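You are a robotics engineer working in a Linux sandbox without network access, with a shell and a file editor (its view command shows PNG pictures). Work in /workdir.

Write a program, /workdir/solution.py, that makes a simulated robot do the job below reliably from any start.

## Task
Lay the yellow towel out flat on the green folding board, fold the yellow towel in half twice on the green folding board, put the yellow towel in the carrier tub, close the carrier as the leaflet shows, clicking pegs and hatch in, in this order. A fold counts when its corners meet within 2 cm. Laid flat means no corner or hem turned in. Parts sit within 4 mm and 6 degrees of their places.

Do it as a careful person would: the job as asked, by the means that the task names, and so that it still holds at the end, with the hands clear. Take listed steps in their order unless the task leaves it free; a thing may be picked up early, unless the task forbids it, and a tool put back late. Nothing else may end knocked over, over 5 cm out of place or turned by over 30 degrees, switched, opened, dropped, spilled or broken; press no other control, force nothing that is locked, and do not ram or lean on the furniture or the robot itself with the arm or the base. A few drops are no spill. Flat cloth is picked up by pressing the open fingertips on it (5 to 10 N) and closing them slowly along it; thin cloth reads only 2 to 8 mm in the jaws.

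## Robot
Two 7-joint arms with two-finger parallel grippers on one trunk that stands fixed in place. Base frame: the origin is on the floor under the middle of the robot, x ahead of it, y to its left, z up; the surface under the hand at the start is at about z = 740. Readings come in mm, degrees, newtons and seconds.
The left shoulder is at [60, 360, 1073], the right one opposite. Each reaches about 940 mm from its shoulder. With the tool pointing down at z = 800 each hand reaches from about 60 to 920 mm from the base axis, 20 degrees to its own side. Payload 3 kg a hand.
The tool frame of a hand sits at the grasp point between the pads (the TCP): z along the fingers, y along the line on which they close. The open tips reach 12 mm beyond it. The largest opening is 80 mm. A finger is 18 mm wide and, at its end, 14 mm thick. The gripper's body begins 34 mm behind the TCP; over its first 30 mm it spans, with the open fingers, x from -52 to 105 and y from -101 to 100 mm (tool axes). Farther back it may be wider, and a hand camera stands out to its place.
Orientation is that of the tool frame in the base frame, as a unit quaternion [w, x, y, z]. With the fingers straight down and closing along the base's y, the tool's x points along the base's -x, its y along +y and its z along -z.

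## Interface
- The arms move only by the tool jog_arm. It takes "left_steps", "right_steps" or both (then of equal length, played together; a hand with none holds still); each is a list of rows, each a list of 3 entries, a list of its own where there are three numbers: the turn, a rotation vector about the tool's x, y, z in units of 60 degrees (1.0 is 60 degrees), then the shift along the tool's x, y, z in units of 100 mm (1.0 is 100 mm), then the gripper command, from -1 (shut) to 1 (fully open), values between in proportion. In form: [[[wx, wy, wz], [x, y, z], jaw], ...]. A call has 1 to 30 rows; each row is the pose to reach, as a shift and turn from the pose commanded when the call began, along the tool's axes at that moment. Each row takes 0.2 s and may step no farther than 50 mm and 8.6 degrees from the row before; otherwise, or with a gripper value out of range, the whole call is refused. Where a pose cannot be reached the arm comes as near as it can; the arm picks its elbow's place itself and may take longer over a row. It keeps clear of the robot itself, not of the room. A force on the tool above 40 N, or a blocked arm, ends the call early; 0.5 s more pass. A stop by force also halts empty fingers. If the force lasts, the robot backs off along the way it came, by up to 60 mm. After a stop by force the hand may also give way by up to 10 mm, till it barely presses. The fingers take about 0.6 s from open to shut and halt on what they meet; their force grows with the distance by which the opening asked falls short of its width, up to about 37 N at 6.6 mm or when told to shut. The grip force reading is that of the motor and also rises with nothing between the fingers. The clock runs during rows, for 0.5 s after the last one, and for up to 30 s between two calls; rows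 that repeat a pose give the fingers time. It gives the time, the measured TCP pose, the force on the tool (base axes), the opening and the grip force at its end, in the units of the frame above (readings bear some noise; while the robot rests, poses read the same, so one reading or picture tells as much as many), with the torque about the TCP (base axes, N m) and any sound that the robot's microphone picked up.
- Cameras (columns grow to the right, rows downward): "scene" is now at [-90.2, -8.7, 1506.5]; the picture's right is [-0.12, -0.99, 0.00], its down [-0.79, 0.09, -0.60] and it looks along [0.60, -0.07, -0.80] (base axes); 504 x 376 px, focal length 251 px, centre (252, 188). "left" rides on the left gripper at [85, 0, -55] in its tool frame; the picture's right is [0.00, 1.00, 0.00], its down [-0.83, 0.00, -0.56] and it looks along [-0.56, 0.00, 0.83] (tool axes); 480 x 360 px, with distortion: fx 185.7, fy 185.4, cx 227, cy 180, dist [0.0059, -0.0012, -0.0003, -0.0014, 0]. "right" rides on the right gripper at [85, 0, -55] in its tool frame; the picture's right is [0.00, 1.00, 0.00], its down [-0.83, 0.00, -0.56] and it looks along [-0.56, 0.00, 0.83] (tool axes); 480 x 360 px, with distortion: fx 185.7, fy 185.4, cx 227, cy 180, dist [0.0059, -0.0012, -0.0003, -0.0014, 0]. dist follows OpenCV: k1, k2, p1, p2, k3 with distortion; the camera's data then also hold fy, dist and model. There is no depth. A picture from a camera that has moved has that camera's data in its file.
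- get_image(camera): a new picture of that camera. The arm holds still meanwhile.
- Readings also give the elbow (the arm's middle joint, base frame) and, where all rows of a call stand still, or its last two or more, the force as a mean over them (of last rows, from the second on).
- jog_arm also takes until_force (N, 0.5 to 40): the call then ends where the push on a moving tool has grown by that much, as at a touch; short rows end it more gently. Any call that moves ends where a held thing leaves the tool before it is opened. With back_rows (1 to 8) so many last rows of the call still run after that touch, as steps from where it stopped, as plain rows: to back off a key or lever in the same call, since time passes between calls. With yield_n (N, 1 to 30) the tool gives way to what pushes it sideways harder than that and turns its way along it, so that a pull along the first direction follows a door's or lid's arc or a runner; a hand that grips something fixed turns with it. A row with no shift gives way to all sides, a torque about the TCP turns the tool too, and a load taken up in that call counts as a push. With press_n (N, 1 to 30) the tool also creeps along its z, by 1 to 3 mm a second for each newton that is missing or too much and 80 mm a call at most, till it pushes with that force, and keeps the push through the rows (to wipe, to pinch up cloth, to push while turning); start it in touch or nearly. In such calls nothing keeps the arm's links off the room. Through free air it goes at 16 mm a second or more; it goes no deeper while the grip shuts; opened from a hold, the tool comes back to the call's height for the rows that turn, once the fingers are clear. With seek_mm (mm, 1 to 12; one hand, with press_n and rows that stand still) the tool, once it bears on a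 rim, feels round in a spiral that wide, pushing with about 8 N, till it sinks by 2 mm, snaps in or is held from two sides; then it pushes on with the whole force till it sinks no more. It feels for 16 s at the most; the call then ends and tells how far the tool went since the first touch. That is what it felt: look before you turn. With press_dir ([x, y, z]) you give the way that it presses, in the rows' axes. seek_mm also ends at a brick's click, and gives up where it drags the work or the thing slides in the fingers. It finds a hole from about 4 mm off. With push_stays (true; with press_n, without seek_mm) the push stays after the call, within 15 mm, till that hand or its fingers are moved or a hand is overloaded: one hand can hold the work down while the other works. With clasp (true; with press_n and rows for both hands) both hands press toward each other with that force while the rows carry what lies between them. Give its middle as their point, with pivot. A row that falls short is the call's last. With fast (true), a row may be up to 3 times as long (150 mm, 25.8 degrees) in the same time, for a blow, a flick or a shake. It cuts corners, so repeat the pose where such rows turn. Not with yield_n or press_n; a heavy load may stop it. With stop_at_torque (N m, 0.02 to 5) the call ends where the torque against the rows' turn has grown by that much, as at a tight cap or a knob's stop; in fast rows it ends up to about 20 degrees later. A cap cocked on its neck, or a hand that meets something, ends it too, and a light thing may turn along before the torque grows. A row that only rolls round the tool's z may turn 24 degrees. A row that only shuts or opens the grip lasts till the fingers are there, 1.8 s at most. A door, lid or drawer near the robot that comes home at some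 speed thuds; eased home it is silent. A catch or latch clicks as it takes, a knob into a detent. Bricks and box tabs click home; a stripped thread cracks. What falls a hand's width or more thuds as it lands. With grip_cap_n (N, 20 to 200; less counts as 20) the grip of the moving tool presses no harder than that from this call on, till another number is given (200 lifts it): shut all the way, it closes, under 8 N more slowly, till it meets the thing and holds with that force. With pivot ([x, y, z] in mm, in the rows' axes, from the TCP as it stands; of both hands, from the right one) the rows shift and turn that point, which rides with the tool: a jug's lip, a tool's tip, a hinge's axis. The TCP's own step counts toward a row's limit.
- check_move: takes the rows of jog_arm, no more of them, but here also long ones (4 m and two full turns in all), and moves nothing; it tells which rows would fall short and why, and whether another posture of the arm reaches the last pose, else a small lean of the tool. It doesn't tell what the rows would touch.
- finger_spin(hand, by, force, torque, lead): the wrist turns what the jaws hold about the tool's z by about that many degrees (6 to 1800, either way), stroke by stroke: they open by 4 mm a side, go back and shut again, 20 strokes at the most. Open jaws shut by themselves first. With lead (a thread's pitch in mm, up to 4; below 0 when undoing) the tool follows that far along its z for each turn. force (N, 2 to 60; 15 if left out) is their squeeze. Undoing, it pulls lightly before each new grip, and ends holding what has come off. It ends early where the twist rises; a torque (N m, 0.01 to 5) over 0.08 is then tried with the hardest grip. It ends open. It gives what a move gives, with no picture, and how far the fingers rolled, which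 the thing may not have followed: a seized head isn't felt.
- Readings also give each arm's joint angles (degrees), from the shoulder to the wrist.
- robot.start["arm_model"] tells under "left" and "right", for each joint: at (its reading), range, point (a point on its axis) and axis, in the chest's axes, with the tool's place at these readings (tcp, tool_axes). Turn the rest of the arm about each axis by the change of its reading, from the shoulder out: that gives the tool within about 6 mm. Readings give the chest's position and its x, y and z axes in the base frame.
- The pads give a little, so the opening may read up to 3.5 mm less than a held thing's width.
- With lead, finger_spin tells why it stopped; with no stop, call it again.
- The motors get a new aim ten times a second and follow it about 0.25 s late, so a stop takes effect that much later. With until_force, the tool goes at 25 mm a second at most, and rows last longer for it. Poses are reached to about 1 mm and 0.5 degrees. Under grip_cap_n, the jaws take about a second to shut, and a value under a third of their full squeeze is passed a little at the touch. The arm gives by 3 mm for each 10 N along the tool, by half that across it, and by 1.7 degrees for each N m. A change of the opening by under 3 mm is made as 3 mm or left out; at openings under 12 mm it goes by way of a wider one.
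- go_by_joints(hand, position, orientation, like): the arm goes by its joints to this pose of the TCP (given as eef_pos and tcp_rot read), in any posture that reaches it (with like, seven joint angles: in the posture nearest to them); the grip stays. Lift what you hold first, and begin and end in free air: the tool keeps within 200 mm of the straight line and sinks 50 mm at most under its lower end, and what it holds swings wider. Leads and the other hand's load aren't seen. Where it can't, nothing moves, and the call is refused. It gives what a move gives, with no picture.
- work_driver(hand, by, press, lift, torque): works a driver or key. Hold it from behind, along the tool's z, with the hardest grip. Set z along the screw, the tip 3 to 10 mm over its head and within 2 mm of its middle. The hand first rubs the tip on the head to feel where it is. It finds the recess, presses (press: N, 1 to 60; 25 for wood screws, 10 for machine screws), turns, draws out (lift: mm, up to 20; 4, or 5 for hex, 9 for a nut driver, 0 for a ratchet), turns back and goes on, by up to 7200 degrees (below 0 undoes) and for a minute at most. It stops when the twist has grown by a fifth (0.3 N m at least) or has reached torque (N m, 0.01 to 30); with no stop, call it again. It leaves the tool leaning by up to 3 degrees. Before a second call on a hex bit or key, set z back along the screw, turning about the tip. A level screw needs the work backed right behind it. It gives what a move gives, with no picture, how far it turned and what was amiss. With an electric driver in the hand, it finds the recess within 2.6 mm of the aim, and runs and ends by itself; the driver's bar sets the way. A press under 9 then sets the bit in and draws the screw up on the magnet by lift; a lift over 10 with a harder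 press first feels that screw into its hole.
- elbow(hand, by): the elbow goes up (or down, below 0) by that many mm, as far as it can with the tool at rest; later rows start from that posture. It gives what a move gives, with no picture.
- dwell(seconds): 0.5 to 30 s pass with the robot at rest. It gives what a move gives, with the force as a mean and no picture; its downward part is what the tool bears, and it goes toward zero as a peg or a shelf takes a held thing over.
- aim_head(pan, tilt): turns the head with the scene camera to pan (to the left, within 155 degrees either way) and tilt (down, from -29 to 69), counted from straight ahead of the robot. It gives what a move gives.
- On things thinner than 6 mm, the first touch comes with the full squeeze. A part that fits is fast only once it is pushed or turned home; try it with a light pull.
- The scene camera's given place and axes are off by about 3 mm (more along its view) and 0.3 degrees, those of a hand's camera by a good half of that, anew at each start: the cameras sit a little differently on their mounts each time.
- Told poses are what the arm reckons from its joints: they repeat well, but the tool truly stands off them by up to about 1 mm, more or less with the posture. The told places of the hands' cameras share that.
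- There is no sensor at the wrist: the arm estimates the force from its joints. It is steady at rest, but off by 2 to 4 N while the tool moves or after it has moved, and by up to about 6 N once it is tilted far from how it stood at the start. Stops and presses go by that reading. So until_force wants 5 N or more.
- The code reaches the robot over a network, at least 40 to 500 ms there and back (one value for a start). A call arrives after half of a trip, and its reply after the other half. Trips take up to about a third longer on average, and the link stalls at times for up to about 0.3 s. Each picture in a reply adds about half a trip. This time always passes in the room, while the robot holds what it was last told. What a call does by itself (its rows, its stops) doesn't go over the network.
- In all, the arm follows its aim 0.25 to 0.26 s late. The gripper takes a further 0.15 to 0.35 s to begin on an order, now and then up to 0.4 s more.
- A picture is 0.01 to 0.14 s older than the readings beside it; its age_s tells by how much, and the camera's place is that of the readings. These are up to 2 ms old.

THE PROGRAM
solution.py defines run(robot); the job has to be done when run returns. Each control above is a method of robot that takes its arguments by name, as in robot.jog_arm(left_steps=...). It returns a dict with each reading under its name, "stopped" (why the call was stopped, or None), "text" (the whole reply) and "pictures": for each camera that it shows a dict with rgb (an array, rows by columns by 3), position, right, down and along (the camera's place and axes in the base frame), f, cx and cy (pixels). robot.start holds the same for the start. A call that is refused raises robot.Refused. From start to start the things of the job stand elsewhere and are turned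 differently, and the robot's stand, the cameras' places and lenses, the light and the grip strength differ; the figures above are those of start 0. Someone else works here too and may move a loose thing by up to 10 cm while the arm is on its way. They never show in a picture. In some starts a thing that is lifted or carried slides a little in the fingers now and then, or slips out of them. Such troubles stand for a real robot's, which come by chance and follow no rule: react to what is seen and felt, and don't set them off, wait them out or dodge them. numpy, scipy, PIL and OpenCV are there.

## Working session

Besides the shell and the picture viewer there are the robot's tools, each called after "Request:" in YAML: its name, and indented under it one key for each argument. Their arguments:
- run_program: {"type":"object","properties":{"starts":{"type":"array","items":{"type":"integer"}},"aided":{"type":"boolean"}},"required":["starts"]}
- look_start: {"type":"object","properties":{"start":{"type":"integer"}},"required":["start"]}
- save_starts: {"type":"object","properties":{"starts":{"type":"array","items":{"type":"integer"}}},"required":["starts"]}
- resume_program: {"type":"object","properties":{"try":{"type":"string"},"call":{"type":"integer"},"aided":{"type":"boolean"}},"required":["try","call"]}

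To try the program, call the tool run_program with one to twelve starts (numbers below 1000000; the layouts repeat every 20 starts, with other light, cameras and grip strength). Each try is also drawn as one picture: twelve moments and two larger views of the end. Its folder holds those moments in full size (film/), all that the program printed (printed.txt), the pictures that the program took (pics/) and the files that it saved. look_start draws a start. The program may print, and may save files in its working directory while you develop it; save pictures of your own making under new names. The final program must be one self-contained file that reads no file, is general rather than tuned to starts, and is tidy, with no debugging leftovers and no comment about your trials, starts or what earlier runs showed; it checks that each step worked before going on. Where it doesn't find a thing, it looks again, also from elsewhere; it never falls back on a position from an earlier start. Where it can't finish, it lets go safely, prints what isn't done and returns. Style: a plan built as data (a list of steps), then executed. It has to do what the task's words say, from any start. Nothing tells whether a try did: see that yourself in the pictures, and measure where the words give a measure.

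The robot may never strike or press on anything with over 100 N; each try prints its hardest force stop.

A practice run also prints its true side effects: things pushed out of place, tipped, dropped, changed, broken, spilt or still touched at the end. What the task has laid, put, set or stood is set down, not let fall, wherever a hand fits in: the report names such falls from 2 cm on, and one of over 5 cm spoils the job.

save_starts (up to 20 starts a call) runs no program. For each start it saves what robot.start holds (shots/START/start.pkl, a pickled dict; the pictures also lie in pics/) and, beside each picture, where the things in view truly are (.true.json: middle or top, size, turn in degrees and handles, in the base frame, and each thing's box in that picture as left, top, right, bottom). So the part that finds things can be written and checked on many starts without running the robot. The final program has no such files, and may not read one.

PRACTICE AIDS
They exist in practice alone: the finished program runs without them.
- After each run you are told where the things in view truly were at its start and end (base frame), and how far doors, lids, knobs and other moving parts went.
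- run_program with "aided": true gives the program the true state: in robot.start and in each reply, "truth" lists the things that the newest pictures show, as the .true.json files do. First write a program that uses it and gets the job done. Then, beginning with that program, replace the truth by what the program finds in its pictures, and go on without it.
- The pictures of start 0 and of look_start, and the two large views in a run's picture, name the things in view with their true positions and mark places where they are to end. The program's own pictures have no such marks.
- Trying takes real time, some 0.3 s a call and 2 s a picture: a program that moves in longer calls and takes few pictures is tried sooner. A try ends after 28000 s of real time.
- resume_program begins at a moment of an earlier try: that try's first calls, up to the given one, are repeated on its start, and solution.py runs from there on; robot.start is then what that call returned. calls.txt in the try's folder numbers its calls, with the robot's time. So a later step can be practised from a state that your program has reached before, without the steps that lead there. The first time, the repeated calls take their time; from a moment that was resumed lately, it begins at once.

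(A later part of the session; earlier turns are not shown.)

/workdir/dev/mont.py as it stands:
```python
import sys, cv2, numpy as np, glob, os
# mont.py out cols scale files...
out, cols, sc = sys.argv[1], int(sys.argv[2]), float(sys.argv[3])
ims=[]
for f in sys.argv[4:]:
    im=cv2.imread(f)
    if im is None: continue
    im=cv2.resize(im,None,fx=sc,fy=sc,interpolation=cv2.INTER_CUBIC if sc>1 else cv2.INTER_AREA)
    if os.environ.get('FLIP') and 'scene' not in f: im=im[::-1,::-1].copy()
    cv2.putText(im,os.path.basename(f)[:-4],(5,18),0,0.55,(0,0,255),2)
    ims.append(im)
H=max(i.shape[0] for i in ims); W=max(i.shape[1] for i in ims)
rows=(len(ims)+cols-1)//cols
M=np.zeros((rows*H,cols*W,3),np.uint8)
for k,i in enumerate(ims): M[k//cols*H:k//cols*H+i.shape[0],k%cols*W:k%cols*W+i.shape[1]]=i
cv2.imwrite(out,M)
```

```bash
cd /workdir/dev
cat > base0.py <<'EOF'
import time
import numpy as np
import cv2
from scipy.spatial.transform import Rotation as Rot

def unit(v):
    v = np.asarray(v, float)
    return v / np.linalg.norm(v)

def rot(axis, deg):
    return Rot.from_rotvec(unit(axis) * np.radians(deg)).as_matrix()

DOWN = np.diag([-1.0, 1.0, -1.0])
CAM_AT = np.array([85.0, 0, -55])
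L, R_ = 'left', 'right'

def tool(yaw=0, pitch=0, roll=0):
    """pitch>0: fingers lean so that they point ahead (along yaw)."""
    return rot([0, 0, 1], yaw) @ rot([0, 1, 0], -pitch) @ rot([1, 0, 0], roll) @ DOWN

class Bot:
    def __init__(s, robot):
        s.r = robot
        s.last = robot.start
        s.grip = {h: (robot.start[h + '_opening'] if robot.start[h + '_gripper_force'] < 15 else 0) for h in ('left', 'right')}
        s.truth = robot.start.get('truth')
    def pose(s, h):
        q = s.last[h + '_tcp_rot']
        return np.array(s.last[h + '_eef_pos'], float), Rot.from_quat([q[1], q[2], q[3], q[0]]).as_matrix()
    def report(s, hs, t, tg={}):
        for h in hs:
            p1, R1 = s.pose(h)
            print(h[0], p1.round(1), 'err', (p1 - tg[h]).round(1) if h in tg else '', 'F', s.last[h + '_contact_force'], 'op', s.last[h+'_opening'], 'g', s.last[h+'_gripper_force'], 'stop', s.last['stopped'], 'J', np.round(s.last[h + '_joint angles']).astype(int).tolist(), 't %.1f r %.1f' % (s.last['time'], time.time() - t))
        for l in s.last['text'].split('\n'):
            if not l.startswith(('left_', 'right_', 'chest', 'head', 'time', 'left joints', 'right joints', 'truth')): print('    |', l[:300])
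    def rows(s, paths, **kw):
        """paths: hand -> list of (p, R, g), absolute."""
        n = len(next(iter(paths.values())))
        for k in range(0, n, 30):
            a = {}
            for h, path in paths.items():
                p0, R0 = s.pose(h) if k == 0 else path[k - 1][:2]
                a[h + '_steps'] = [[(np.degrees(Rot.from_matrix(R0.T @ R).as_rotvec()) / 60).tolist(), (R0.T @ (np.array(p) - p0) / 100).tolist(), g / 40 - 1] for p, R, g in path[k:k + 30]]
                s.grip[h] = path[k:k + 30][-1][2]
            t = time.time()
            s.last = s.r.jog_arm(**a, **kw)
            s.report(paths, t, {h: np.array(paths[h][k:k + 30][-1][0]) for h in paths})
            if s.last['stopped']: break
        return s.last
    def via(s, ways, step=40, hold=0, **kw):
        """ways: hand -> list of waypoints (p, R, g); None keeps."""
        cur = {h: s.pose(h) + (s.grip[h],) for h in ways}
        paths = {h: [] for h in ways}
        for i in range(len(next(iter(ways.values())))):
            nx = {}
            n = 1
            for h in ways:
                w = list(ways[h][i]) + [None] * 2
                nx[h] = tuple(cur[h][j] if w[j] is None else (np.array(w[j], float) if j < 2 else w[j]) for j in range(3))
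                n = max(n, np.linalg.norm(nx[h][0] - cur[h][0]) / step, np.degrees(Rot.from_matrix(cur[h][1].T @ nx[h][1]).magnitude()) / 8)
            n = int(np.ceil(n))
            for h in ways:
                rv = Rot.from_matrix(cur[h][1].T @ nx[h][1]).as_rotvec()
                paths[h] += [(cur[h][0] + (nx[h][0] - cur[h][0]) * k / n, cur[h][1] @ Rot.from_rotvec(rv * k / n).as_matrix(), nx[h][2]) for k in range(1, n + 1)]
            cur = nx
        for h in ways: paths[h] += [paths[h][-1]] * hold
        return s.rows(paths, **kw)
    def move(s, h, p=None, R=None, g=None, **kw):
        return s.via({h: [(p, R, g)]}, **kw)
    def jaws(s, hs, gs, **kw):
        return s.rows({h: [s.pose(h) + (g,) for g in gs] for h in hs}, **kw)
    def pic(s, cam):
        r = s.r.get_image(camera=cam)
        if 'truth' in r: s.truth = r['truth']
        return r['pictures'][cam]
    def thing(s, name):
        t = s.truth['things'] if isinstance(s.truth, dict) else s.truth
        return [x for x in t if x['name'] == name and 'centre' in x]
    def towel(s, tag=''):
        t = s.thing('yellow towel')[0]
        print('TOWEL', tag, t['own_corners'], 'top', t['top_z'], 'open', t['lies_open'], {k: v for k, v in t.items() if k not in ('own_corners', 'top_z', 'lies_open', 'corners', 'box', 'name')})
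        return np.array(t['own_corners'])
    def look(s, h, target, dist, yaw=0, pitch=-34):
        R = tool(yaw, pitch)
        along = R @ np.array([-0.562, 0, 0.827])
        s.move(h, np.array(target) - along * dist - R @ CAM_AT, R)
        return s.pic(h)
EOF
cat > e2.py <<'EOF'
def run(robot):
    b = Bot(robot)
    C = b.towel()
    fr, fl = C[0], C[1]
    W = 36
    pl = fl + [-22, -28, 0]; pr = fr + [-22, 28, 0]
    Rl, Rr = tool(90), tool(-90)
    Rl = Rr = tool(0)
    b.via({L: [([pl[0], pl[1], 860], Rl, W)], R_: [([pr[0], pr[1], 860], Rr, W)]})
    b.pic(L); b.pic(R_)
    b.via({L: [([pl[0], pl[1], 776], Rl, W)], R_: [([pr[0], pr[1], 776], Rr, W)]}, step=20)
    b.pic(L); b.pic(R_)
    b.jaws([L, R_], [W] * 8, press_n=7)
    b.jaws([L, R_], list(np.linspace(W, 0, 12)) + [0] * 4, press_n=7)
    b.pic(L); b.pic(R_); b.towel('pinched')
    b.via({L: [([pl[0], pl[1], 830], Rl)], R_: [([pr[0], pr[1], 830], Rr)]}, step=15)
    b.pic(L); b.pic(R_); b.pic('scene'); b.towel('lifted')
    b.via({L: [([430, pl[1], 1060], Rl)], R_: [([430, pr[1] - 30, 1060], Rr)]}, step=20)
    b.pic(L); b.pic('scene'); b.towel('hung')
EOF
cat base0.py e2.py > ../solution.py
```

```text
(no output)
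```

Request:
run_program:
  starts: [0]
  aided: true

```text
start 0: the program ran to its end; ended at 19 s after 17 calls; force stops 0; side effects: carrier towel is still touched; picture: runs/003_start0/film.png
truly, at the start (base frame, mm): yellow towel middle [444.0, 5.0, 764.0], its own corners [[580.0, -128.0, 759.0], [565.0, 176.0, 759.0], [404.0, 37.0, 764.0], [322.0, -129.0, 759.0]], 77% lying open; green folding board top [422.0, -27.0, 756.0], turned 90.0 degrees; carrier tub top [448.0, 328.0, 744.0], turned -90.0 degrees; carrier cover middle [465.0, -421.0, 795.0], turned 179.0 degrees; drinking bottle middle [643.0, 28.0, 757.0], turned 43.0 degrees; cover peg middle [653.0, 325.0, 750.0], turned 34.0 degrees; cover peg middle [649.0, 112.0, 750.0], turned 96.0 degrees; feeding hatch middle [657.0, -285.0, 776.0], turned 102.0 degrees; peg block middle [635.0, 213.0, 751.0], turned -90.0 degrees; carrier tub middle [448.0, 328.0, 771.0], turned -90.0 degrees; bottle block middle [650.0, -253.0, 757.0], turned -78.0 degrees; leaflet middle [813.0, 35.0, 873.0], turned -90.0 degrees; green folding board middle [422.0, -27.0, 748.0], turned -90.0 degrees
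truly, at the end (base frame, mm): yellow towel middle [406.0, -121.0, 891.0], its own corners [[453.0, -133.0, 1031.0], [442.0, -189.0, 786.0], [404.0, -8.0, 796.0], [467.0, -189.0, 865.0]], 17% lying open; green folding board top [422.0, -27.0, 756.0], turned 90.0 degrees; carrier tub top [448.0, 328.0, 744.0], turned -90.0 degrees; carrier cover middle [465.0, -421.0, 795.0], turned 179.0 degrees; drinking bottle middle [643.0, 28.0, 757.0], turned 43.0 degrees; cover peg middle [653.0, 325.0, 750.0], turned 34.0 degrees; cover peg middle [649.0, 112.0, 750.0], turned 96.0 degrees; feeding hatch middle [657.0, -285.0, 776.0], turned 102.0 degrees; green folding board middle [422.0, -27.0, 748.0], turned -90.0 degrees; carrier tub middle [448.0, 328.0, 771.0], turned -90.0 degrees; peg block middle [635.0, 213.0, 751.0], turned -90.0 degrees; bottle block middle [650.0, -253.0, 757.0], turned -78.0 degrees
[580.0, -128.0, 759.0], [565.0, 176.0, 759.0], [404.0, 37.0, 764.0], [322.0, -129.0, 759.0]] top 794.0 open 0.77 {'centre': [444.0, 5.0, 764.0]}
l [542.3 147.5 860.1] err [-0.7 -0.5  0.1] F [-0.2, 1.3, 1.2] op 35.7 g 0.1 stop None J [15, 17, 9, 132, -5, 32, 28] t 2.0 r 1.9
r [558.  -99.7 860.3] err [0.  0.3 0.3] F [1.3, -0.7, -1.8] op 35.7 g 0.1 stop None J [21, 21, 7, 125, -4, 34, 31] t 2.0 r 1.9
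l [543.7 147.7 775.9] err [ 0.7 -0.3 -0.1] F [-1.0, 1.8, 1.7] op 35.7 g 0.1 stop None J [17, 29, 6, 130, -8, 22, 29] t 4.5 r 2.4
r [ 557.9 -100.2  775.3] err [-0.1 -0.2 -0.7] F [1.0, 1.7, 0.1] op 35.7 g 0.0 stop None J [22, 32, 5, 123, -6, 25, 32] t 4.5 r 2.4
l [544.3 148.1 772.6] err [ 0.6  0.4 -3.3] F [-2.0, 2.4, 6.8] op 35.7 g 0.1 stop None J [17, 29, 6, 130, -8, 21, 29] t 7.5 r 7.8
r [ 558.4 -100.3  771.8] err [ 0.5 -0.1 -3.5] F [-1.5, -0.1, 6.5] op 35.7 g 0.1 stop None J [22, 33, 5, 123, -6, 25, 32] t 7.5 r 7.8
l [544.6 147.8 772.9] err [ 0.3 -0.3  0.3] F [-2.1, 0.8, 4.1] op 21.4 g 1.2 stop stopped in row 5 (right hand): the held thing left the tool; the commanded pose is now the measured one J [16, 29, 6, 130, -8, 21, 29] t 10.8 r 8.8
r [558.5 -99.1 772.2] err [0.1 1.2 0.4] F [0.1, 1.1, 2.4] op 21.8 g 0.8 stop stopped in row 5 (right hand): the held thing left the tool; the commanded pose is now the measured one J [22, 33, 5, 123, -6, 24, 32] t 10.8 r 8.8
    | stopped in row 5 (right hand): the held thing left the tool; the commanded pose is now the measured one
TOWEL pinched [[580.0, -122.0, 759.0], [565.0, 171.0, 759.0], [405.0, 37.0, 764.0], [323.0, -129.0, 759.0]] top 794.0 open 0.76 {'centre': [445.0, 5.0, 764.0]}
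l [542.4 148.5 829.4] err [-0.6  0.5 -0.6] F [0.6, 2.0, 0.8] op 0.0 g 26.1 stop None J [16, 21, 8, 132, -6, 28, 28] t 13.5 r 7.5
r [ 557.7 -100.   829.3] err [-0.3  0.  -0.7] F [0.5, -0.1, -0.9] op 7.6 g 19.7 stop None J [21, 25, 6, 124, -5, 31, 31] t 13.5 r 7.5
TOWEL lifted [[581.0, -101.0, 800.0], [570.0, 158.0, 759.0], [406.0, 35.0, 764.0], [341.0, -137.0, 759.0]] top 844.0 open 0.73 {'centre': [448.0, 0.0, 774.0]}
l [ 429.1  148.4 1059.9] err [-0.9  0.4 -0.1] F [1.5, 1.5, 1.5] op 0.0 g 25.1 stop None J [18, -21, 11, 142, 5, 58, 26] t 18.0 r 12.7
r [ 429.8 -130.3 1059.8] err [-0.2 -0.3 -0.2] F [0.3, 0.2, -2.0] op 7.6 g 20.0 stop None J [22, -19, 9, 140, 3, 58, 29] t 18.0 r 12.7
TOWEL hung [[453.0, -132.0, 1031.0], [453.0, -160.0, 783.0], [404.0, -9.0, 796.0], [472.0, -186.0, 866.0]] top 1074.0 open 0.17 {'centre': [407.0, -120.0, 891.0]}
```

```bash
cd /workdir/runs/003_start0/pics; F=($(ls *.png | grep -v ^000)); FLIP=1 python3 /workdir/dev/mont.py /workdir/v/a.png 4 1 ${F[@]}
```

```text
(no output)
```

View /workdir/v/a.png

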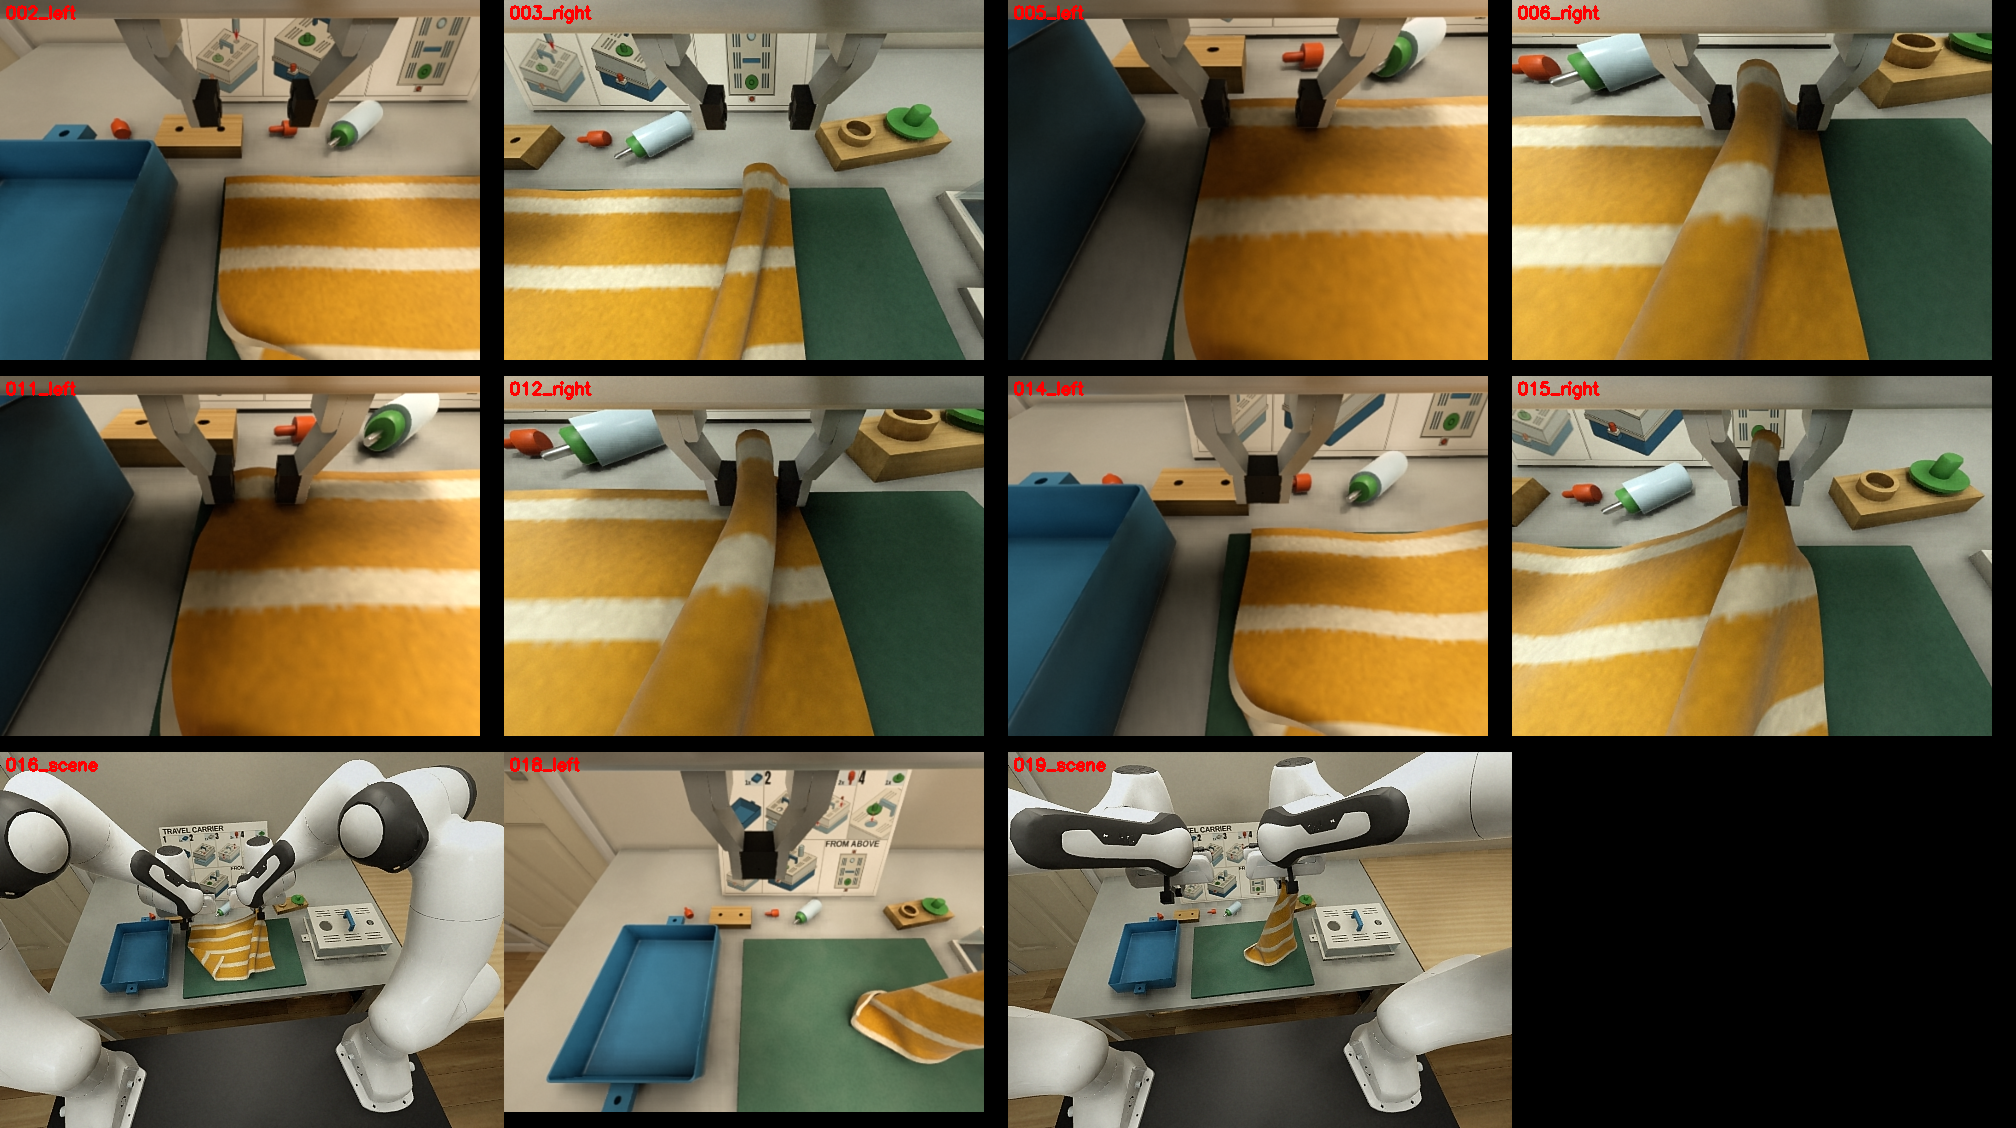

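```bash
cd /workdir/dev; cat >> base0.py <<'EOF'
    def press(s, h, n, g=None):
        return s.jaws([h], [s.grip[h] if g is None else g] * 6, press_n=n)
    def pinch(s, h, xy, R, W, n=7, z=756 + 8, pics=True):
        s.move(h, [xy[0], xy[1], z + 50], R, W)
        s.move(h, [xy[0], xy[1], z + 14], R, W, step=20)
        s.press(h, n)
        for k in range(4):
            o = s.last[h + '_opening']
            r = s.jaws([h], list(np.arange(o - 3.5, 0, -3.5)) + [0] * 4, press_n=n)
            if not r['stopped']: break
        if pics: s.pic(h)
def yaw_of(v):
    return np.degrees(np.arctan2(v[1], v[0]))
EOF
cat > e3.py <<'EOF'
def run(robot):
    b = Bot(robot)
    C = b.towel()
    fr, fl, fc, nr = C
    var = {580: 0, 672: 1, 714: 2}[int(fr[0])]
    ex = unit(fr - nr); ey = np.cross([0, 0, 1], ex)
    # ridge: drag the right strip
    mid = (fr + nr) / 2 + ey * 12
    Rr = tool(yaw_of(ex) + 90)
    b.via({L: [([fc[0] + 20, fc[1] + 200, 950], tool(0), 40)], R_: [([mid[0], mid[1], 830], Rr, 80)]})
    b.move(R_, [mid[0], mid[1], 775], step=20)
    b.press(R_, [4, 6, 3][var])
    p, _ = b.pose(R_)
    b.move(R_, p - ey * 50, step=5, press_n=[4, 6, 3][var])
    p, _ = b.pose(R_)
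    b.move(R_, p + [0, 0, 60], step=20)
    b.look(R_, (fr + nr) / 2 + ey * 120, 260)
    C = b.towel('dragged')
    b.move(R_, [450, -350, 950], tool(0))
    fc = C[2]
    goal = fl - ex * 258
    u = unit((goal - fc) * [1, 1, 0])
    W, inset = [(36, 24), (30, 10), (44, 30)][var]
    c = fc + u * inset
    Rl = tool(yaw_of(u) - 90)
    b.pinch(L, c, Rl, W, n=[6, 6, 4][var])
    b.towel('pinched')
    p, _ = b.pose(L)
    D = np.linalg.norm((goal - fc)[:2]) - 2 * inset
    b.move(L, p + [0, 0, 25], step=10); b.pic(L); b.towel('up')
    b.move(L, p + u * D * 0.5 + [0, 0, 55], step=10); b.pic(L); b.towel('half')
    b.move(L, p + u * (D + 5) + [0, 0, 10], step=10); b.pic(L); b.towel('over')
    b.move(L, g=40, hold=3); b.pic(L); b.towel('open')
    b.move(L, b.pose(L)[0] + u * 10 + [0, 0, 60], step=20)
    b.look(L, (fr + nr) / 2 + ey * 150, 280)
    b.towel('end')
EOF
cat base0.py e3.py > ../solution.py
```

```text
(no output)
```

Request:
run_program:
  starts: [0,1,2]
  aided: true

```text
start 0: the program ran to its end; ended at 40 s after 24 calls; force stops 0; side effects: none; picture: runs/004_start0/film.png
truly, at the start (base frame, mm): yellow towel middle [444.0, 5.0, 764.0], its own corners [[580.0, -128.0, 759.0], [565.0, 176.0, 759.0], [404.0, 37.0, 764.0], [322.0, -129.0, 759.0]], 77% lying open; green folding board top [422.0, -27.0, 756.0], turned 90.0 degrees; carrier tub top [448.0, 328.0, 744.0], turned -90.0 degrees; carrier cover middle [465.0, -421.0, 795.0], turned 179.0 degrees; drinking bottle middle [643.0, 28.0, 757.0], turned 43.0 degrees; cover peg middle [653.0, 325.0, 750.0], turned 34.0 degrees; cover peg middle [649.0, 112.0, 750.0], turned 96.0 degrees; feeding hatch middle [657.0, -285.0, 776.0], turned 102.0 degrees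; peg block middle [635.0, 213.0, 751.0], turned -90.0 degrees; carrier tub middle [448.0, 328.0, 771.0], turned -90.0 degrees; bottle block middle [650.0, -253.0, 757.0], turned -78.0 degrees; leaflet middle [813.0, 35.0, 873.0], turned -90.0 degrees; green folding board middle [422.0, -27.0, 748.0], turned -90.0 degrees
truly, at the end (base frame, mm): yellow towel middle [435.0, 5.0, 759.0], its own corners [[578.0, -172.0, 759.0], [552.0, 178.0, 759.0], [300.0, 175.0, 773.0], [322.0, -162.0, 759.0]], 97% lying open; green folding board top [422.0, -27.0, 756.0], turned 90.0 degrees; carrier tub top [448.0, 328.0, 744.0], turned -90.0 degrees; carrier cover middle [465.0, -421.0, 795.0], turned 179.0 degrees; drinking bottle middle [643.0, 28.0, 757.0], turned 43.0 degrees; cover peg middle [653.0, 325.0, 750.0], turned 34.0 degrees; cover peg middle [649.0, 112.0, 750.0], turned 96.0 degrees; feeding hatch middle [657.0, -285.0, 776.0], turned 102.0 degrees; green folding board middle [422.0, -27.0, 748.0], turned -90.0 degrees; bottle block middle [650.0, -253.0, 757.0], turned -78.0 degrees; peg block middle [635.0, 213.0, 751.0], turned -90.0 degrees; leaflet middle [813.0, 35.0, 873.0], turned -90.0 degrees; carrier tub middle [448.0, 328.0, 771.0], turned -90.0 degrees
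76.0, 759.0], [404.0, 37.0, 764.0], [323.0, -160.0, 759.0]] top 783.0 open 0.87 {'centre': [445.0, -5.0, 761.0]}
r [ 449.9 -349.1  948.9] err [-0.1  0.9 -1.1] F [0.3, 1.6, -0.2] op 80.0 g 0.1 stop None J [6, -16, -5, 156, -2, 40, 3] t 17.2 r 6.5
l [389.4  56.9 813.7] err [-0.8  0.3 -0.3] F [0.1, 2.1, 1.7] op 35.9 g 0.0 stop None J [22, 16, 18, 146, -14, 20, 88] t 19.1 r 4.2
l [390.1  56.5 778. ] err [-0.1 -0.1  0. ] F [0.5, 1.0, 1.1] op 35.9 g 0.2 stop None J [26, 22, 13, 145, -19, 15, 92] t 20.3 r 4.1
l [390.5  56.5 775.7] err [ 0.4  0.  -2.3] F [-1.1, 2.2, 5.4] op 35.9 g 0.5 stop None J [27, 22, 12, 145, -20, 14, 92] t 22.2 r 9.8
l [390.3  56.9 775.9] err [-0.2  0.4  0.2] F [-1.1, 2.5, 6.0] op 3.1 g 22.0 stop None J [27, 22, 12, 145, -20, 14, 92] t 26.0 r 20.2
TOWEL pinched [[579.0, -171.0, 759.0], [565.0, 176.0, 759.0], [398.0, 48.0, 761.0], [323.0, -160.0, 759.0]] top 783.0 open 0.86 {'centre': [445.0, -6.0, 761.0]}
l [390.   57.1 798.6] err [-0.3  0.2 -2.3] F [1.5, 1.6, -0.2] op 2.3 g 36.7 stop None J [24, 18, 15, 146, -16, 17, 89] t 28.1 r 9.1
TOWEL up [[579.0, -171.0, 759.0], [564.0, 176.0, 759.0], [398.0, 50.0, 779.0], [323.0, -160.0, 759.0]] top 792.0 open 0.85 {'centre': [445.0, -7.0, 762.0]}
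l [356.1 106.3 830.5] err [ 0.5  0.  -0.4] F [0.9, 1.1, 0.8] op 2.3 g 37.7 stop None J [18, 6, 21, 158, -7, 17, 80] t 30.6 r 11.1
TOWEL half [[579.0, -171.0, 759.0], [564.0, 176.0, 759.0], [366.0, 107.0, 814.0], [323.0, -160.0, 759.0]] top 824.0 open 0.91 {'centre': [442.0, -3.0, 763.0]}
l [317.5 159.7 786.7] err [-0.5 -0.   0.8] F [1.1, 1.1, 0.4] op 2.3 g 37.2 stop None J [24, 10, 8, 167, -22, 4, 88] t 33.2 r 7.8
TOWEL over [[578.0, -172.0, 759.0], [552.0, 178.0, 759.0], [328.0, 160.0, 770.0], [323.0, -162.0, 759.0]] top 780.0 open 0.97 {'centre': [435.0, 5.0, 760.0]}
l [317.9 159.2 786.6] err [ 0.4 -0.5 -0.1] F [0.7, 1.7, 0.8] op 40.3 g 0.0 stop None J [24, 10, 8, 166, -22, 4, 88] t 35.7 r 6.0
TOWEL open [[578.0, -172.0, 759.0], [552.0, 178.0, 759.0], [305.0, 171.0, 779.0], [322.0, -162.0, 759.0]] top 779.0 open 0.97 {'centre': [435.0, 5.0, 759.0]}
l [312.  166.9 846.3] err [-0.1 -0.5 -0.3] F [-0.8, 0.6, 0.7] op 40.3 g 0.1 stop None J [17, -8, 24, 171, 12, 17, 64] t 37.7 r 3.9
l [490.   22.2 945.9] err [0.8 0.7 0.1] F [0.1, 1.3, 1.4] op 40.3 g 0.1 stop None J [14, 26, 21, 102, 10, 82, 31] t 39.8 r 2.0
TOWEL end [[578.0, -172.0, 759.0], [552.0, 178.0, 759.0], [300.0, 175.0, 773.0], [322.0, -162.0, 759.0]] top 773.0 open 0.97 {'centre': [435.0, 5.0, 759.0]}

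start 1: the program ran to its end; ended at 35 s after 24 calls; force stops 0; side effects: none; picture: runs/004_start1/film.png
truly, at the start (base frame, mm): yellow towel middle [541.0, -67.0, 764.0], its own corners [[672.0, -204.0, 759.0], [666.0, 101.0, 759.0], [501.0, -34.0, 764.0], [415.0, -198.0, 759.0]], 77% lying open; green folding board top [533.0, -50.0, 756.0], turned 90.0 degrees; carrier tub top [548.0, 278.0, 744.0], turned -90.0 degrees; carrier cover middle [488.0, -441.0, 795.0], turned -1.0 degrees; drinking bottle middle [801.0, -411.0, 757.0], turned 103.0 degrees; cover peg middle [838.0, 141.0, 750.0], turned 162.0 degrees; cover peg middle [725.0, -134.0, 750.0], turned 121.0 degrees; feeding hatch middle [745.0, -279.0, 776.0], turned 97.0 degrees; carrier tub middle [548.0, 278.0, 771.0], turned -90.0 degrees; peg block middle [735.0, 163.0, 751.0], turned -90.0 degrees; green folding board middle [533.0, -50.0, 748.0], turned -90.0 degrees; bottle block middle [741.0, -246.0, 757.0], turned -83.0 degrees
truly, at the end (base frame, mm): yellow towel middle [532.0, -63.0, 759.0], its own corners [[668.0, -248.0, 759.0], [657.0, 105.0, 759.0], [405.0, 118.0, 764.0], [413.0, -231.0, 759.0]], 98% lying open; green folding board top [533.0, -50.0, 756.0], turned 90.0 degrees; carrier tub top [548.0, 278.0, 744.0], turned -90.0 degrees; carrier cover middle [488.0, -441.0, 795.0], turned -1.0 degrees; drinking bottle middle [801.0, -411.0, 757.0], turned 103.0 degrees; cover peg middle [838.0, 141.0, 750.0], turned 162.0 degrees; cover peg middle [725.0, -134.0, 750.0], turned 121.0 degrees; feeding hatch middle [745.0, -279.0, 776.0], turned 97.0 degrees; green folding board middle [533.0, -50.0, 748.0], turned -90.0 degrees; bottle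 block middle [741.0, -246.0, 757.0], turned -83.0 degrees; peg block middle [735.0, 163.0, 751.0], turned -90.0 degrees; leaflet middle [912.0, -126.0, 873.0], turned -95.0 degrees; carrier tub middle [548.0, 278.0, 771.0], turned -90.0 degrees
.0], [501.0, -34.0, 764.0], [415.0, -232.0, 759.0]] top 781.0 open 0.88 {'centre': [541.0, -78.0, 761.0]}
r [ 449.8 -349.9  949.6] err [-0.2  0.1 -0.4] F [1.1, -0.2, 0.5] op 79.9 g 0.0 stop None J [10, -16, -10, 156, -4, 39, 4] t 15.1 r 3.4
l [494.9 -25.1 813.6] err [-0.6  0.5 -0.4] F [-0.4, 0.3, 0.6] op 30.0 g 0.0 stop None J [34, 29, 7, 120, -7, 31, 80] t 17.0 r 4.0
l [495.7 -25.7 777.9] err [ 0.2 -0.1 -0.1] F [-1.3, 0.7, 1.7] op 30.0 g 0.5 stop None J [35, 34, 6, 119, -8, 27, 80] t 18.0 r 3.4
l [496.1 -25.6 775.1] err [ 0.4  0.1 -2.8] F [-2.1, 1.1, 5.2] op 30.2 g 0.3 stop None J [35, 35, 6, 119, -8, 27, 80] t 19.8 r 7.5
l [496.2 -25.7 774.6] err [ 0.1 -0.1 -0.5] F [-1.7, 2.4, 5.5] op 2.4 g 25.7 stop None J [35, 35, 6, 118, -8, 28, 80] t 22.9 r 13.3
TOWEL pinched [[670.0, -247.0, 759.0], [666.0, 100.0, 759.0], [497.0, -25.0, 770.0], [415.0, -232.0, 759.0]] top 782.0 open 0.87 {'centre': [541.0, -79.0, 761.0]}
l [495.9 -25.8 797.3] err [-0.3 -0.1 -2.3] F [-0.9, -0.1, 0.9] op 2.4 g 25.3 stop None J [35, 32, 6, 119, -7, 30, 80] t 24.1 r 6.3
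TOWEL up [[670.0, -247.0, 759.0], [666.0, 100.0, 759.0], [497.0, -25.0, 793.0], [415.0, -232.0, 759.0]] top 793.0 open 0.87 {'centre': [542.0, -79.0, 762.0]}
l [454.9  36.9 829.5] err [-0.3  0.4 -0.1] F [0.1, 0.0, 0.1] op 2.4 g 26.0 stop None J [32, 19, 7, 135, -6, 26, 77] t 26.5 r 11.5
TOWEL half [[670.0, -247.0, 759.0], [666.0, 100.0, 759.0], [456.0, 38.0, 825.0], [415.0, -232.0, 759.0]] top 825.0 open 0.91 {'centre': [539.0, -76.0, 762.0]}
l [412.4 103.1 784.3] err [ 0.9  0.3 -0.3] F [-0.5, 0.0, 1.4] op 2.4 g 25.3 stop None J [30, 19, 5, 148, -7, 14, 75] t 29.2 r 10.2
TOWEL over [[668.0, -248.0, 759.0], [656.0, 105.0, 759.0], [413.0, 103.0, 779.0], [413.0, -231.0, 759.0]] top 779.0 open 0.98 {'centre': [532.0, -63.0, 760.0]}
l [412.5 103.  784.4] err [ 0.1 -0.1  0.1] F [-0.8, 0.5, 1.5] op 40.5 g 0.2 stop None J [30, 19, 5, 148, -7, 14, 75] t 31.0 r 4.5
TOWEL open [[668.0, -248.0, 759.0], [657.0, 105.0, 759.0], [405.0, 118.0, 764.0], [413.0, -231.0, 759.0]] top 765.0 open 0.98 {'centre': [532.0, -63.0, 759.0]}
l [406.4 110.8 843.1] err [-0.6 -0.6 -1.3] F [0.1, 0.9, 0.8] op 40.5 g 0.1 stop None J [28, 7, 8, 151, -3, 22, 71] t 32.4 r 2.7
l [584.8 -50.8 946.8] err [-0.9  0.2  1. ] F [-0.3, 0.6, 1.3] op 40.5 g 0.1 stop None J [23, 51, 16, 61, 7, 98, 35] t 34.6 r 4.2
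TOWEL end [[668.0, -248.0, 759.0], [657.0, 105.0, 759.0], [405.0, 118.0, 764.0], [413.0, -231.0, 759.0]] top 765.0 open 0.98 {'centre': [532.0, -63.0, 759.0]}

start 2: the program ran to its end; ended at 38 s after 24 calls; force stops 0; side effects: none; picture: runs/004_start2/film.png
truly, at the start (base frame, mm): yellow towel middle [579.0, 70.0, 764.0], its own corners [[714.0, -64.0, 759.0], [702.0, 240.0, 759.0], [539.0, 103.0, 764.0], [456.0, -63.0, 759.0]], 78% lying open; green folding board top [588.0, 98.0, 756.0], turned 90.0 degrees; carrier tub top [598.0, 428.0, 744.0], turned -90.0 degrees; carrier cover middle [598.0, -237.0, 795.0], turned -90.0 degrees; drinking bottle middle [780.0, 149.0, 757.0], turned 172.0 degrees; cover peg middle [837.0, 356.0, 750.0], turned -93.0 degrees; cover peg middle [813.0, 236.0, 750.0], turned -111.0 degrees; feeding hatch middle [791.0, -150.0, 776.0], turned 93.0 degrees; carrier tub middle [598.0, 428.0, 771.0], turned -90.0 degrees; green folding board middle [588.0, 98.0, 748.0], turned -90.0 degrees; bottle block middle [790.0, -117.0, 757.0], turned -87.0 degrees; peg block middle [785.0, 313.0, 751.0], turned -90.0 degrees
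truly, at the end (base frame, mm): yellow towel middle [565.0, 80.0, 759.0], its own corners [[707.0, -101.0, 759.0], [684.0, 246.0, 759.0], [433.0, 259.0, 768.0], [454.0, -89.0, 759.0]], 96% lying open; green folding board top [588.0, 98.0, 756.0], turned 90.0 degrees; carrier tub top [598.0, 428.0, 744.0], turned -90.0 degrees; carrier cover middle [598.0, -248.0, 795.0], turned -90.0 degrees; drinking bottle middle [780.0, 149.0, 757.0], turned 172.0 degrees; cover peg middle [813.0, 236.0, 750.0], turned -111.0 degrees; feeding hatch middle [791.0, -150.0, 776.0], turned 93.0 degrees; green folding board middle [588.0, 98.0, 748.0], turned -90.0 degrees; bottle block middle [790.0, -117.0, 757.0], turned -87.0 degrees; peg block middle [785.0, 313.0, 751.0], turned -90.0 degrees; leaflet middle [962.0, 82.0, 873.0], turned -87.0 degrees; carrier tub middle [598.0, 428.0, 771.0], turned -90.0 degrees
[702.0, 240.0, 759.0], [539.0, 102.0, 764.0], [457.0, -86.0, 759.0]] top 786.0 open 0.88 {'centre': [580.0, 61.0, 761.0]}
r [ 451.9 -350.1  951.3] err [ 1.9 -0.1  1.3] F [-1.5, -0.3, -0.2] op 80.0 g 0.1 stop None J [-2, -16, 4, 155, 2, 41, 0] t 16.6 r 4.5
l [522.  126.8 814.1] err [-0.1  0.   0.1] F [-0.1, 1.0, 0.0] op 44.0 g 0.0 stop None J [20, 22, 6, 134, -5, 25, 65] t 18.5 r 2.5
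l [521.8 127.  778.8] err [-0.3  0.2  0.8] F [-1.3, 0.4, 2.1] op 44.0 g 0.1 stop None J [21, 27, 5, 132, -6, 20, 65] t 19.5 r 2.5
l [521.7 127.  776.3] err [-0.1  0.  -2.5] F [-1.2, 0.8, 3.1] op 44.0 g 0.1 stop None J [21, 28, 4, 132, -6, 20, 65] t 21.2 r 5.5
l [521.4 127.1 775.2] err [-0.3  0.1 -1.1] F [-1.6, 2.1, 4.1] op 3.8 g 27.6 stop None J [22, 28, 4, 132, -6, 20, 66] t 26.4 r 19.6
TOWEL pinched [[712.0, -108.0, 759.0], [701.0, 240.0, 759.0], [529.0, 118.0, 761.0], [457.0, -87.0, 759.0]] top 786.0 open 0.87 {'centre': [580.0, 60.0, 761.0]}
l [521.3 127.3 798.9] err [-0.1  0.2 -1.3] F [0.1, 2.5, -1.3] op 3.8 g 27.5 stop None J [21, 24, 5, 133, -6, 23, 65] t 27.7 r 6.0
TOWEL up [[712.0, -108.0, 759.0], [701.0, 240.0, 759.0], [522.0, 113.0, 776.0], [457.0, -87.0, 759.0]] top 799.0 open 0.87 {'centre': [580.0, 59.0, 762.0]}
l [491.4 171.8 830.3] err [ 0.6 -0.   0.1] F [0.6, 0.2, -0.3] op 3.8 g 26.9 stop None J [18, 14, 5, 143, -4, 23, 60] t 29.7 r 6.1
TOWEL half [[712.0, -108.0, 759.0], [701.0, 240.0, 759.0], [490.0, 158.0, 807.0], [457.0, -87.0, 759.0]] top 830.0 open 0.9 {'centre': [578.0, 63.0, 765.0]}
l [456.9 219.8 784.7] err [-0.5 -0.9 -0.5] F [0.9, 1.2, 0.4] op 3.8 g 27.1 stop None J [15, 17, 3, 151, -5, 12, 57] t 32.0 r 7.2
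TOWEL over [[707.0, -101.0, 759.0], [684.0, 246.0, 759.0], [458.0, 204.0, 765.0], [454.0, -89.0, 759.0]] top 784.0 open 0.94 {'centre': [565.0, 80.0, 760.0]}
l [457.1 219.7 784.8] err [ 0.2 -0.1  0.1] F [0.5, 1.7, 0.4] op 39.8 g 0.2 stop None J [15, 17, 3, 151, -5, 12, 57] t 34.0 r 7.7
TOWEL open [[707.0, -101.0, 759.0], [684.0, 246.0, 759.0], [470.0, 194.0, 767.0], [454.0, -89.0, 759.0]] top 779.0 open 0.94 {'centre': [565.0, 79.0, 759.0]}
l [451.5 227.8 844.9] err [ 0.  -0.2  0.1] F [-1.4, 1.5, 0.0] op 39.8 g 0.0 stop None J [13, 5, 5, 154, -2, 21, 54] t 35.5 r 6.3
l [624.   87.5 946.3] err [-0.3  1.   0.5] F [-1.0, 2.5, 0.0] op 39.8 g 0.0 stop None J [13, 43, 12, 73, 5, 96, 24] t 37.6 r 4.1
TOWEL end [[707.0, -101.0, 759.0], [684.0, 246.0, 759.0], [433.0, 259.0, 768.0], [454.0, -89.0, 759.0]] top 768.0 open 0.96 {'centre': [565.0, 80.0, 759.0]}
```

```bash
cd /workdir/runs; ls; for d in 004* 005* 006*; do grep -h -e TOWEL -e '|' $d/printed.txt; echo; done
```

```text
002_start0
003_start0
004_start0
004_start1
004_start2
TOWEL  [[580.0, -128.0, 759.0], [565.0, 176.0, 759.0], [404.0, 37.0, 764.0], [322.0, -129.0, 759.0]] top 794.0 open 0.77 {'centre': [444.0, 5.0, 764.0]}
TOWEL dragged [[579.0, -171.0, 759.0], [565.0, 176.0, 759.0], [404.0, 37.0, 764.0], [323.0, -160.0, 759.0]] top 783.0 open 0.87 {'centre': [445.0, -5.0, 761.0]}
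TOWEL pinched [[579.0, -171.0, 759.0], [565.0, 176.0, 759.0], [398.0, 48.0, 761.0], [323.0, -160.0, 759.0]] top 783.0 open 0.86 {'centre': [445.0, -6.0, 761.0]}
TOWEL up [[579.0, -171.0, 759.0], [564.0, 176.0, 759.0], [398.0, 50.0, 779.0], [323.0, -160.0, 759.0]] top 792.0 open 0.85 {'centre': [445.0, -7.0, 762.0]}
TOWEL half [[579.0, -171.0, 759.0], [564.0, 176.0, 759.0], [366.0, 107.0, 814.0], [323.0, -160.0, 759.0]] top 824.0 open 0.91 {'centre': [442.0, -3.0, 763.0]}
TOWEL over [[578.0, -172.0, 759.0], [552.0, 178.0, 759.0], [328.0, 160.0, 770.0], [323.0, -162.0, 759.0]] top 780.0 open 0.97 {'centre': [435.0, 5.0, 760.0]}
TOWEL open [[578.0, -172.0, 759.0], [552.0, 178.0, 759.0], [305.0, 171.0, 779.0], [322.0, -162.0, 759.0]] top 779.0 open 0.97 {'centre': [435.0, 5.0, 759.0]}
TOWEL end [[578.0, -172.0, 759.0], [552.0, 178.0, 759.0], [300.0, 175.0, 773.0], [322.0, -162.0, 759.0]] top 773.0 open 0.97 {'centre': [435.0, 5.0, 759.0]}

TOWEL  [[672.0, -204.0, 759.0], [666.0, 101.0, 759.0], [501.0, -34.0, 764.0], [415.0, -198.0, 759.0]] top 794.0 open 0.77 {'centre': [541.0, -67.0, 764.0]}
TOWEL dragged [[670.0, -246.0, 759.0], [666.0, 100.0, 759.0], [501.0, -34.0, 764.0], [415.0, -232.0, 759.0]] top 781.0 open 0.88 {'centre': [541.0, -78.0, 761.0]}
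TOWEL pinched [[670.0, -247.0, 759.0], [666.0, 100.0, 759.0], [497.0, -25.0, 770.0], [415.0, -232.0, 759.0]] top 782.0 open 0.87 {'centre': [541.0, -79.0, 761.0]}
TOWEL up [[670.0, -247.0, 759.0], [666.0, 100.0, 759.0], [497.0, -25.0, 793.0], [415.0, -232.0, 759.0]] top 793.0 open 0.87 {'centre': [542.0, -79.0, 762.0]}
TOWEL half [[670.0, -247.0, 759.0], [666.0, 100.0, 759.0], [456.0, 38.0, 825.0], [415.0, -232.0, 759.0]] top 825.0 open 0.91 {'centre': [539.0, -76.0, 762.0]}
TOWEL over [[668.0, -248.0, 759.0], [656.0, 105.0, 759.0], [413.0, 103.0, 779.0], [413.0, -231.0, 759.0]] top 779.0 open 0.98 {'centre': [532.0, -63.0, 760.0]}
TOWEL open [[668.0, -248.0, 759.0], [657.0, 105.0, 759.0], [405.0, 118.0, 764.0], [413.0, -231.0, 759.0]] top 765.0 open 0.98 {'centre': [532.0, -63.0, 759.0]}
TOWEL end [[668.0, -248.0, 759.0], [657.0, 105.0, 759.0], [405.0, 118.0, 764.0], [413.0, -231.0, 759.0]] top 765.0 open 0.98 {'centre': [532.0, -63.0, 759.0]}

TOWEL  [[714.0, -64.0, 759.0], [702.0, 240.0, 759.0], [539.0, 103.0, 764.0], [456.0, -63.0, 759.0]] top 794.0 open 0.78 {'centre': [579.0, 70.0, 764.0]}
TOWEL dragged [[712.0, -107.0, 759.0], [702.0, 240.0, 759.0], [539.0, 102.0, 764.0], [457.0, -86.0, 759.0]] top 786.0 open 0.88 {'centre': [580.0, 61.0, 761.0]}
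TOWEL pinched [[712.0, -108.0, 759.0], [701.0, 240.0, 759.0], [529.0, 118.0, 761.0], [457.0, -87.0, 759.0]] top 786.0 open 0.87 {'centre': [580.0, 60.0, 761.0]}
TOWEL up [[712.0, -108.0, 759.0], [701.0, 240.0, 759.0], [522.0, 113.0, 776.0], [457.0, -87.0, 759.0]] top 799.0 open 0.87 {'centre': [580.0, 59.0, 762.0]}
TOWEL half [[712.0, -108.0, 759.0], [701.0, 240.0, 759.0], [490.0, 158.0, 807.0], [457.0, -87.0, 759.0]] top 830.0 open 0.9 {'centre': [578.0, 63.0, 765.0]}
TOWEL over [[707.0, -101.0, 759.0], [684.0, 246.0, 759.0], [458.0, 204.0, 765.0], [454.0, -89.0, 759.0]] top 784.0 open 0.94 {'centre': [565.0, 80.0, 760.0]}
TOWEL open [[707.0, -101.0, 759.0], [684.0, 246.0, 759.0], [470.0, 194.0, 767.0], [454.0, -89.0, 759.0]] top 779.0 open 0.94 {'centre': [565.0, 79.0, 759.0]}
TOWEL end [[707.0, -101.0, 759.0], [684.0, 246.0, 759.0], [433.0, 259.0, 768.0], [454.0, -89.0, 759.0]] top 768.0 open 0.96 {'centre': [565.0, 80.0, 759.0]}


grep: 005*/printed.txt: No such file or directory
grep: 006*/printed.txt: No such file or directory
```

```bash
cd /workdir/runs; ls 004_start0/pics | grep png | tr '\n' ' '; A=(); for s in 0 1 2; do F=($(ls 004_start$s/pics/*.png | grep -v /000)); A+=(${F[0]} ${F[1]} ${F[4]} ${F[6]}); done;  FLIP=1 python3 /workdir/dev/mont.py /workdir/v/a.png 4 1 ${A[@]}
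```

```text
000_left.png 000_right.png 000_scene.png 009_right.png 017_left.png 019_left.png 021_left.png 024_left.png 026_left.png 030_left.png 
```

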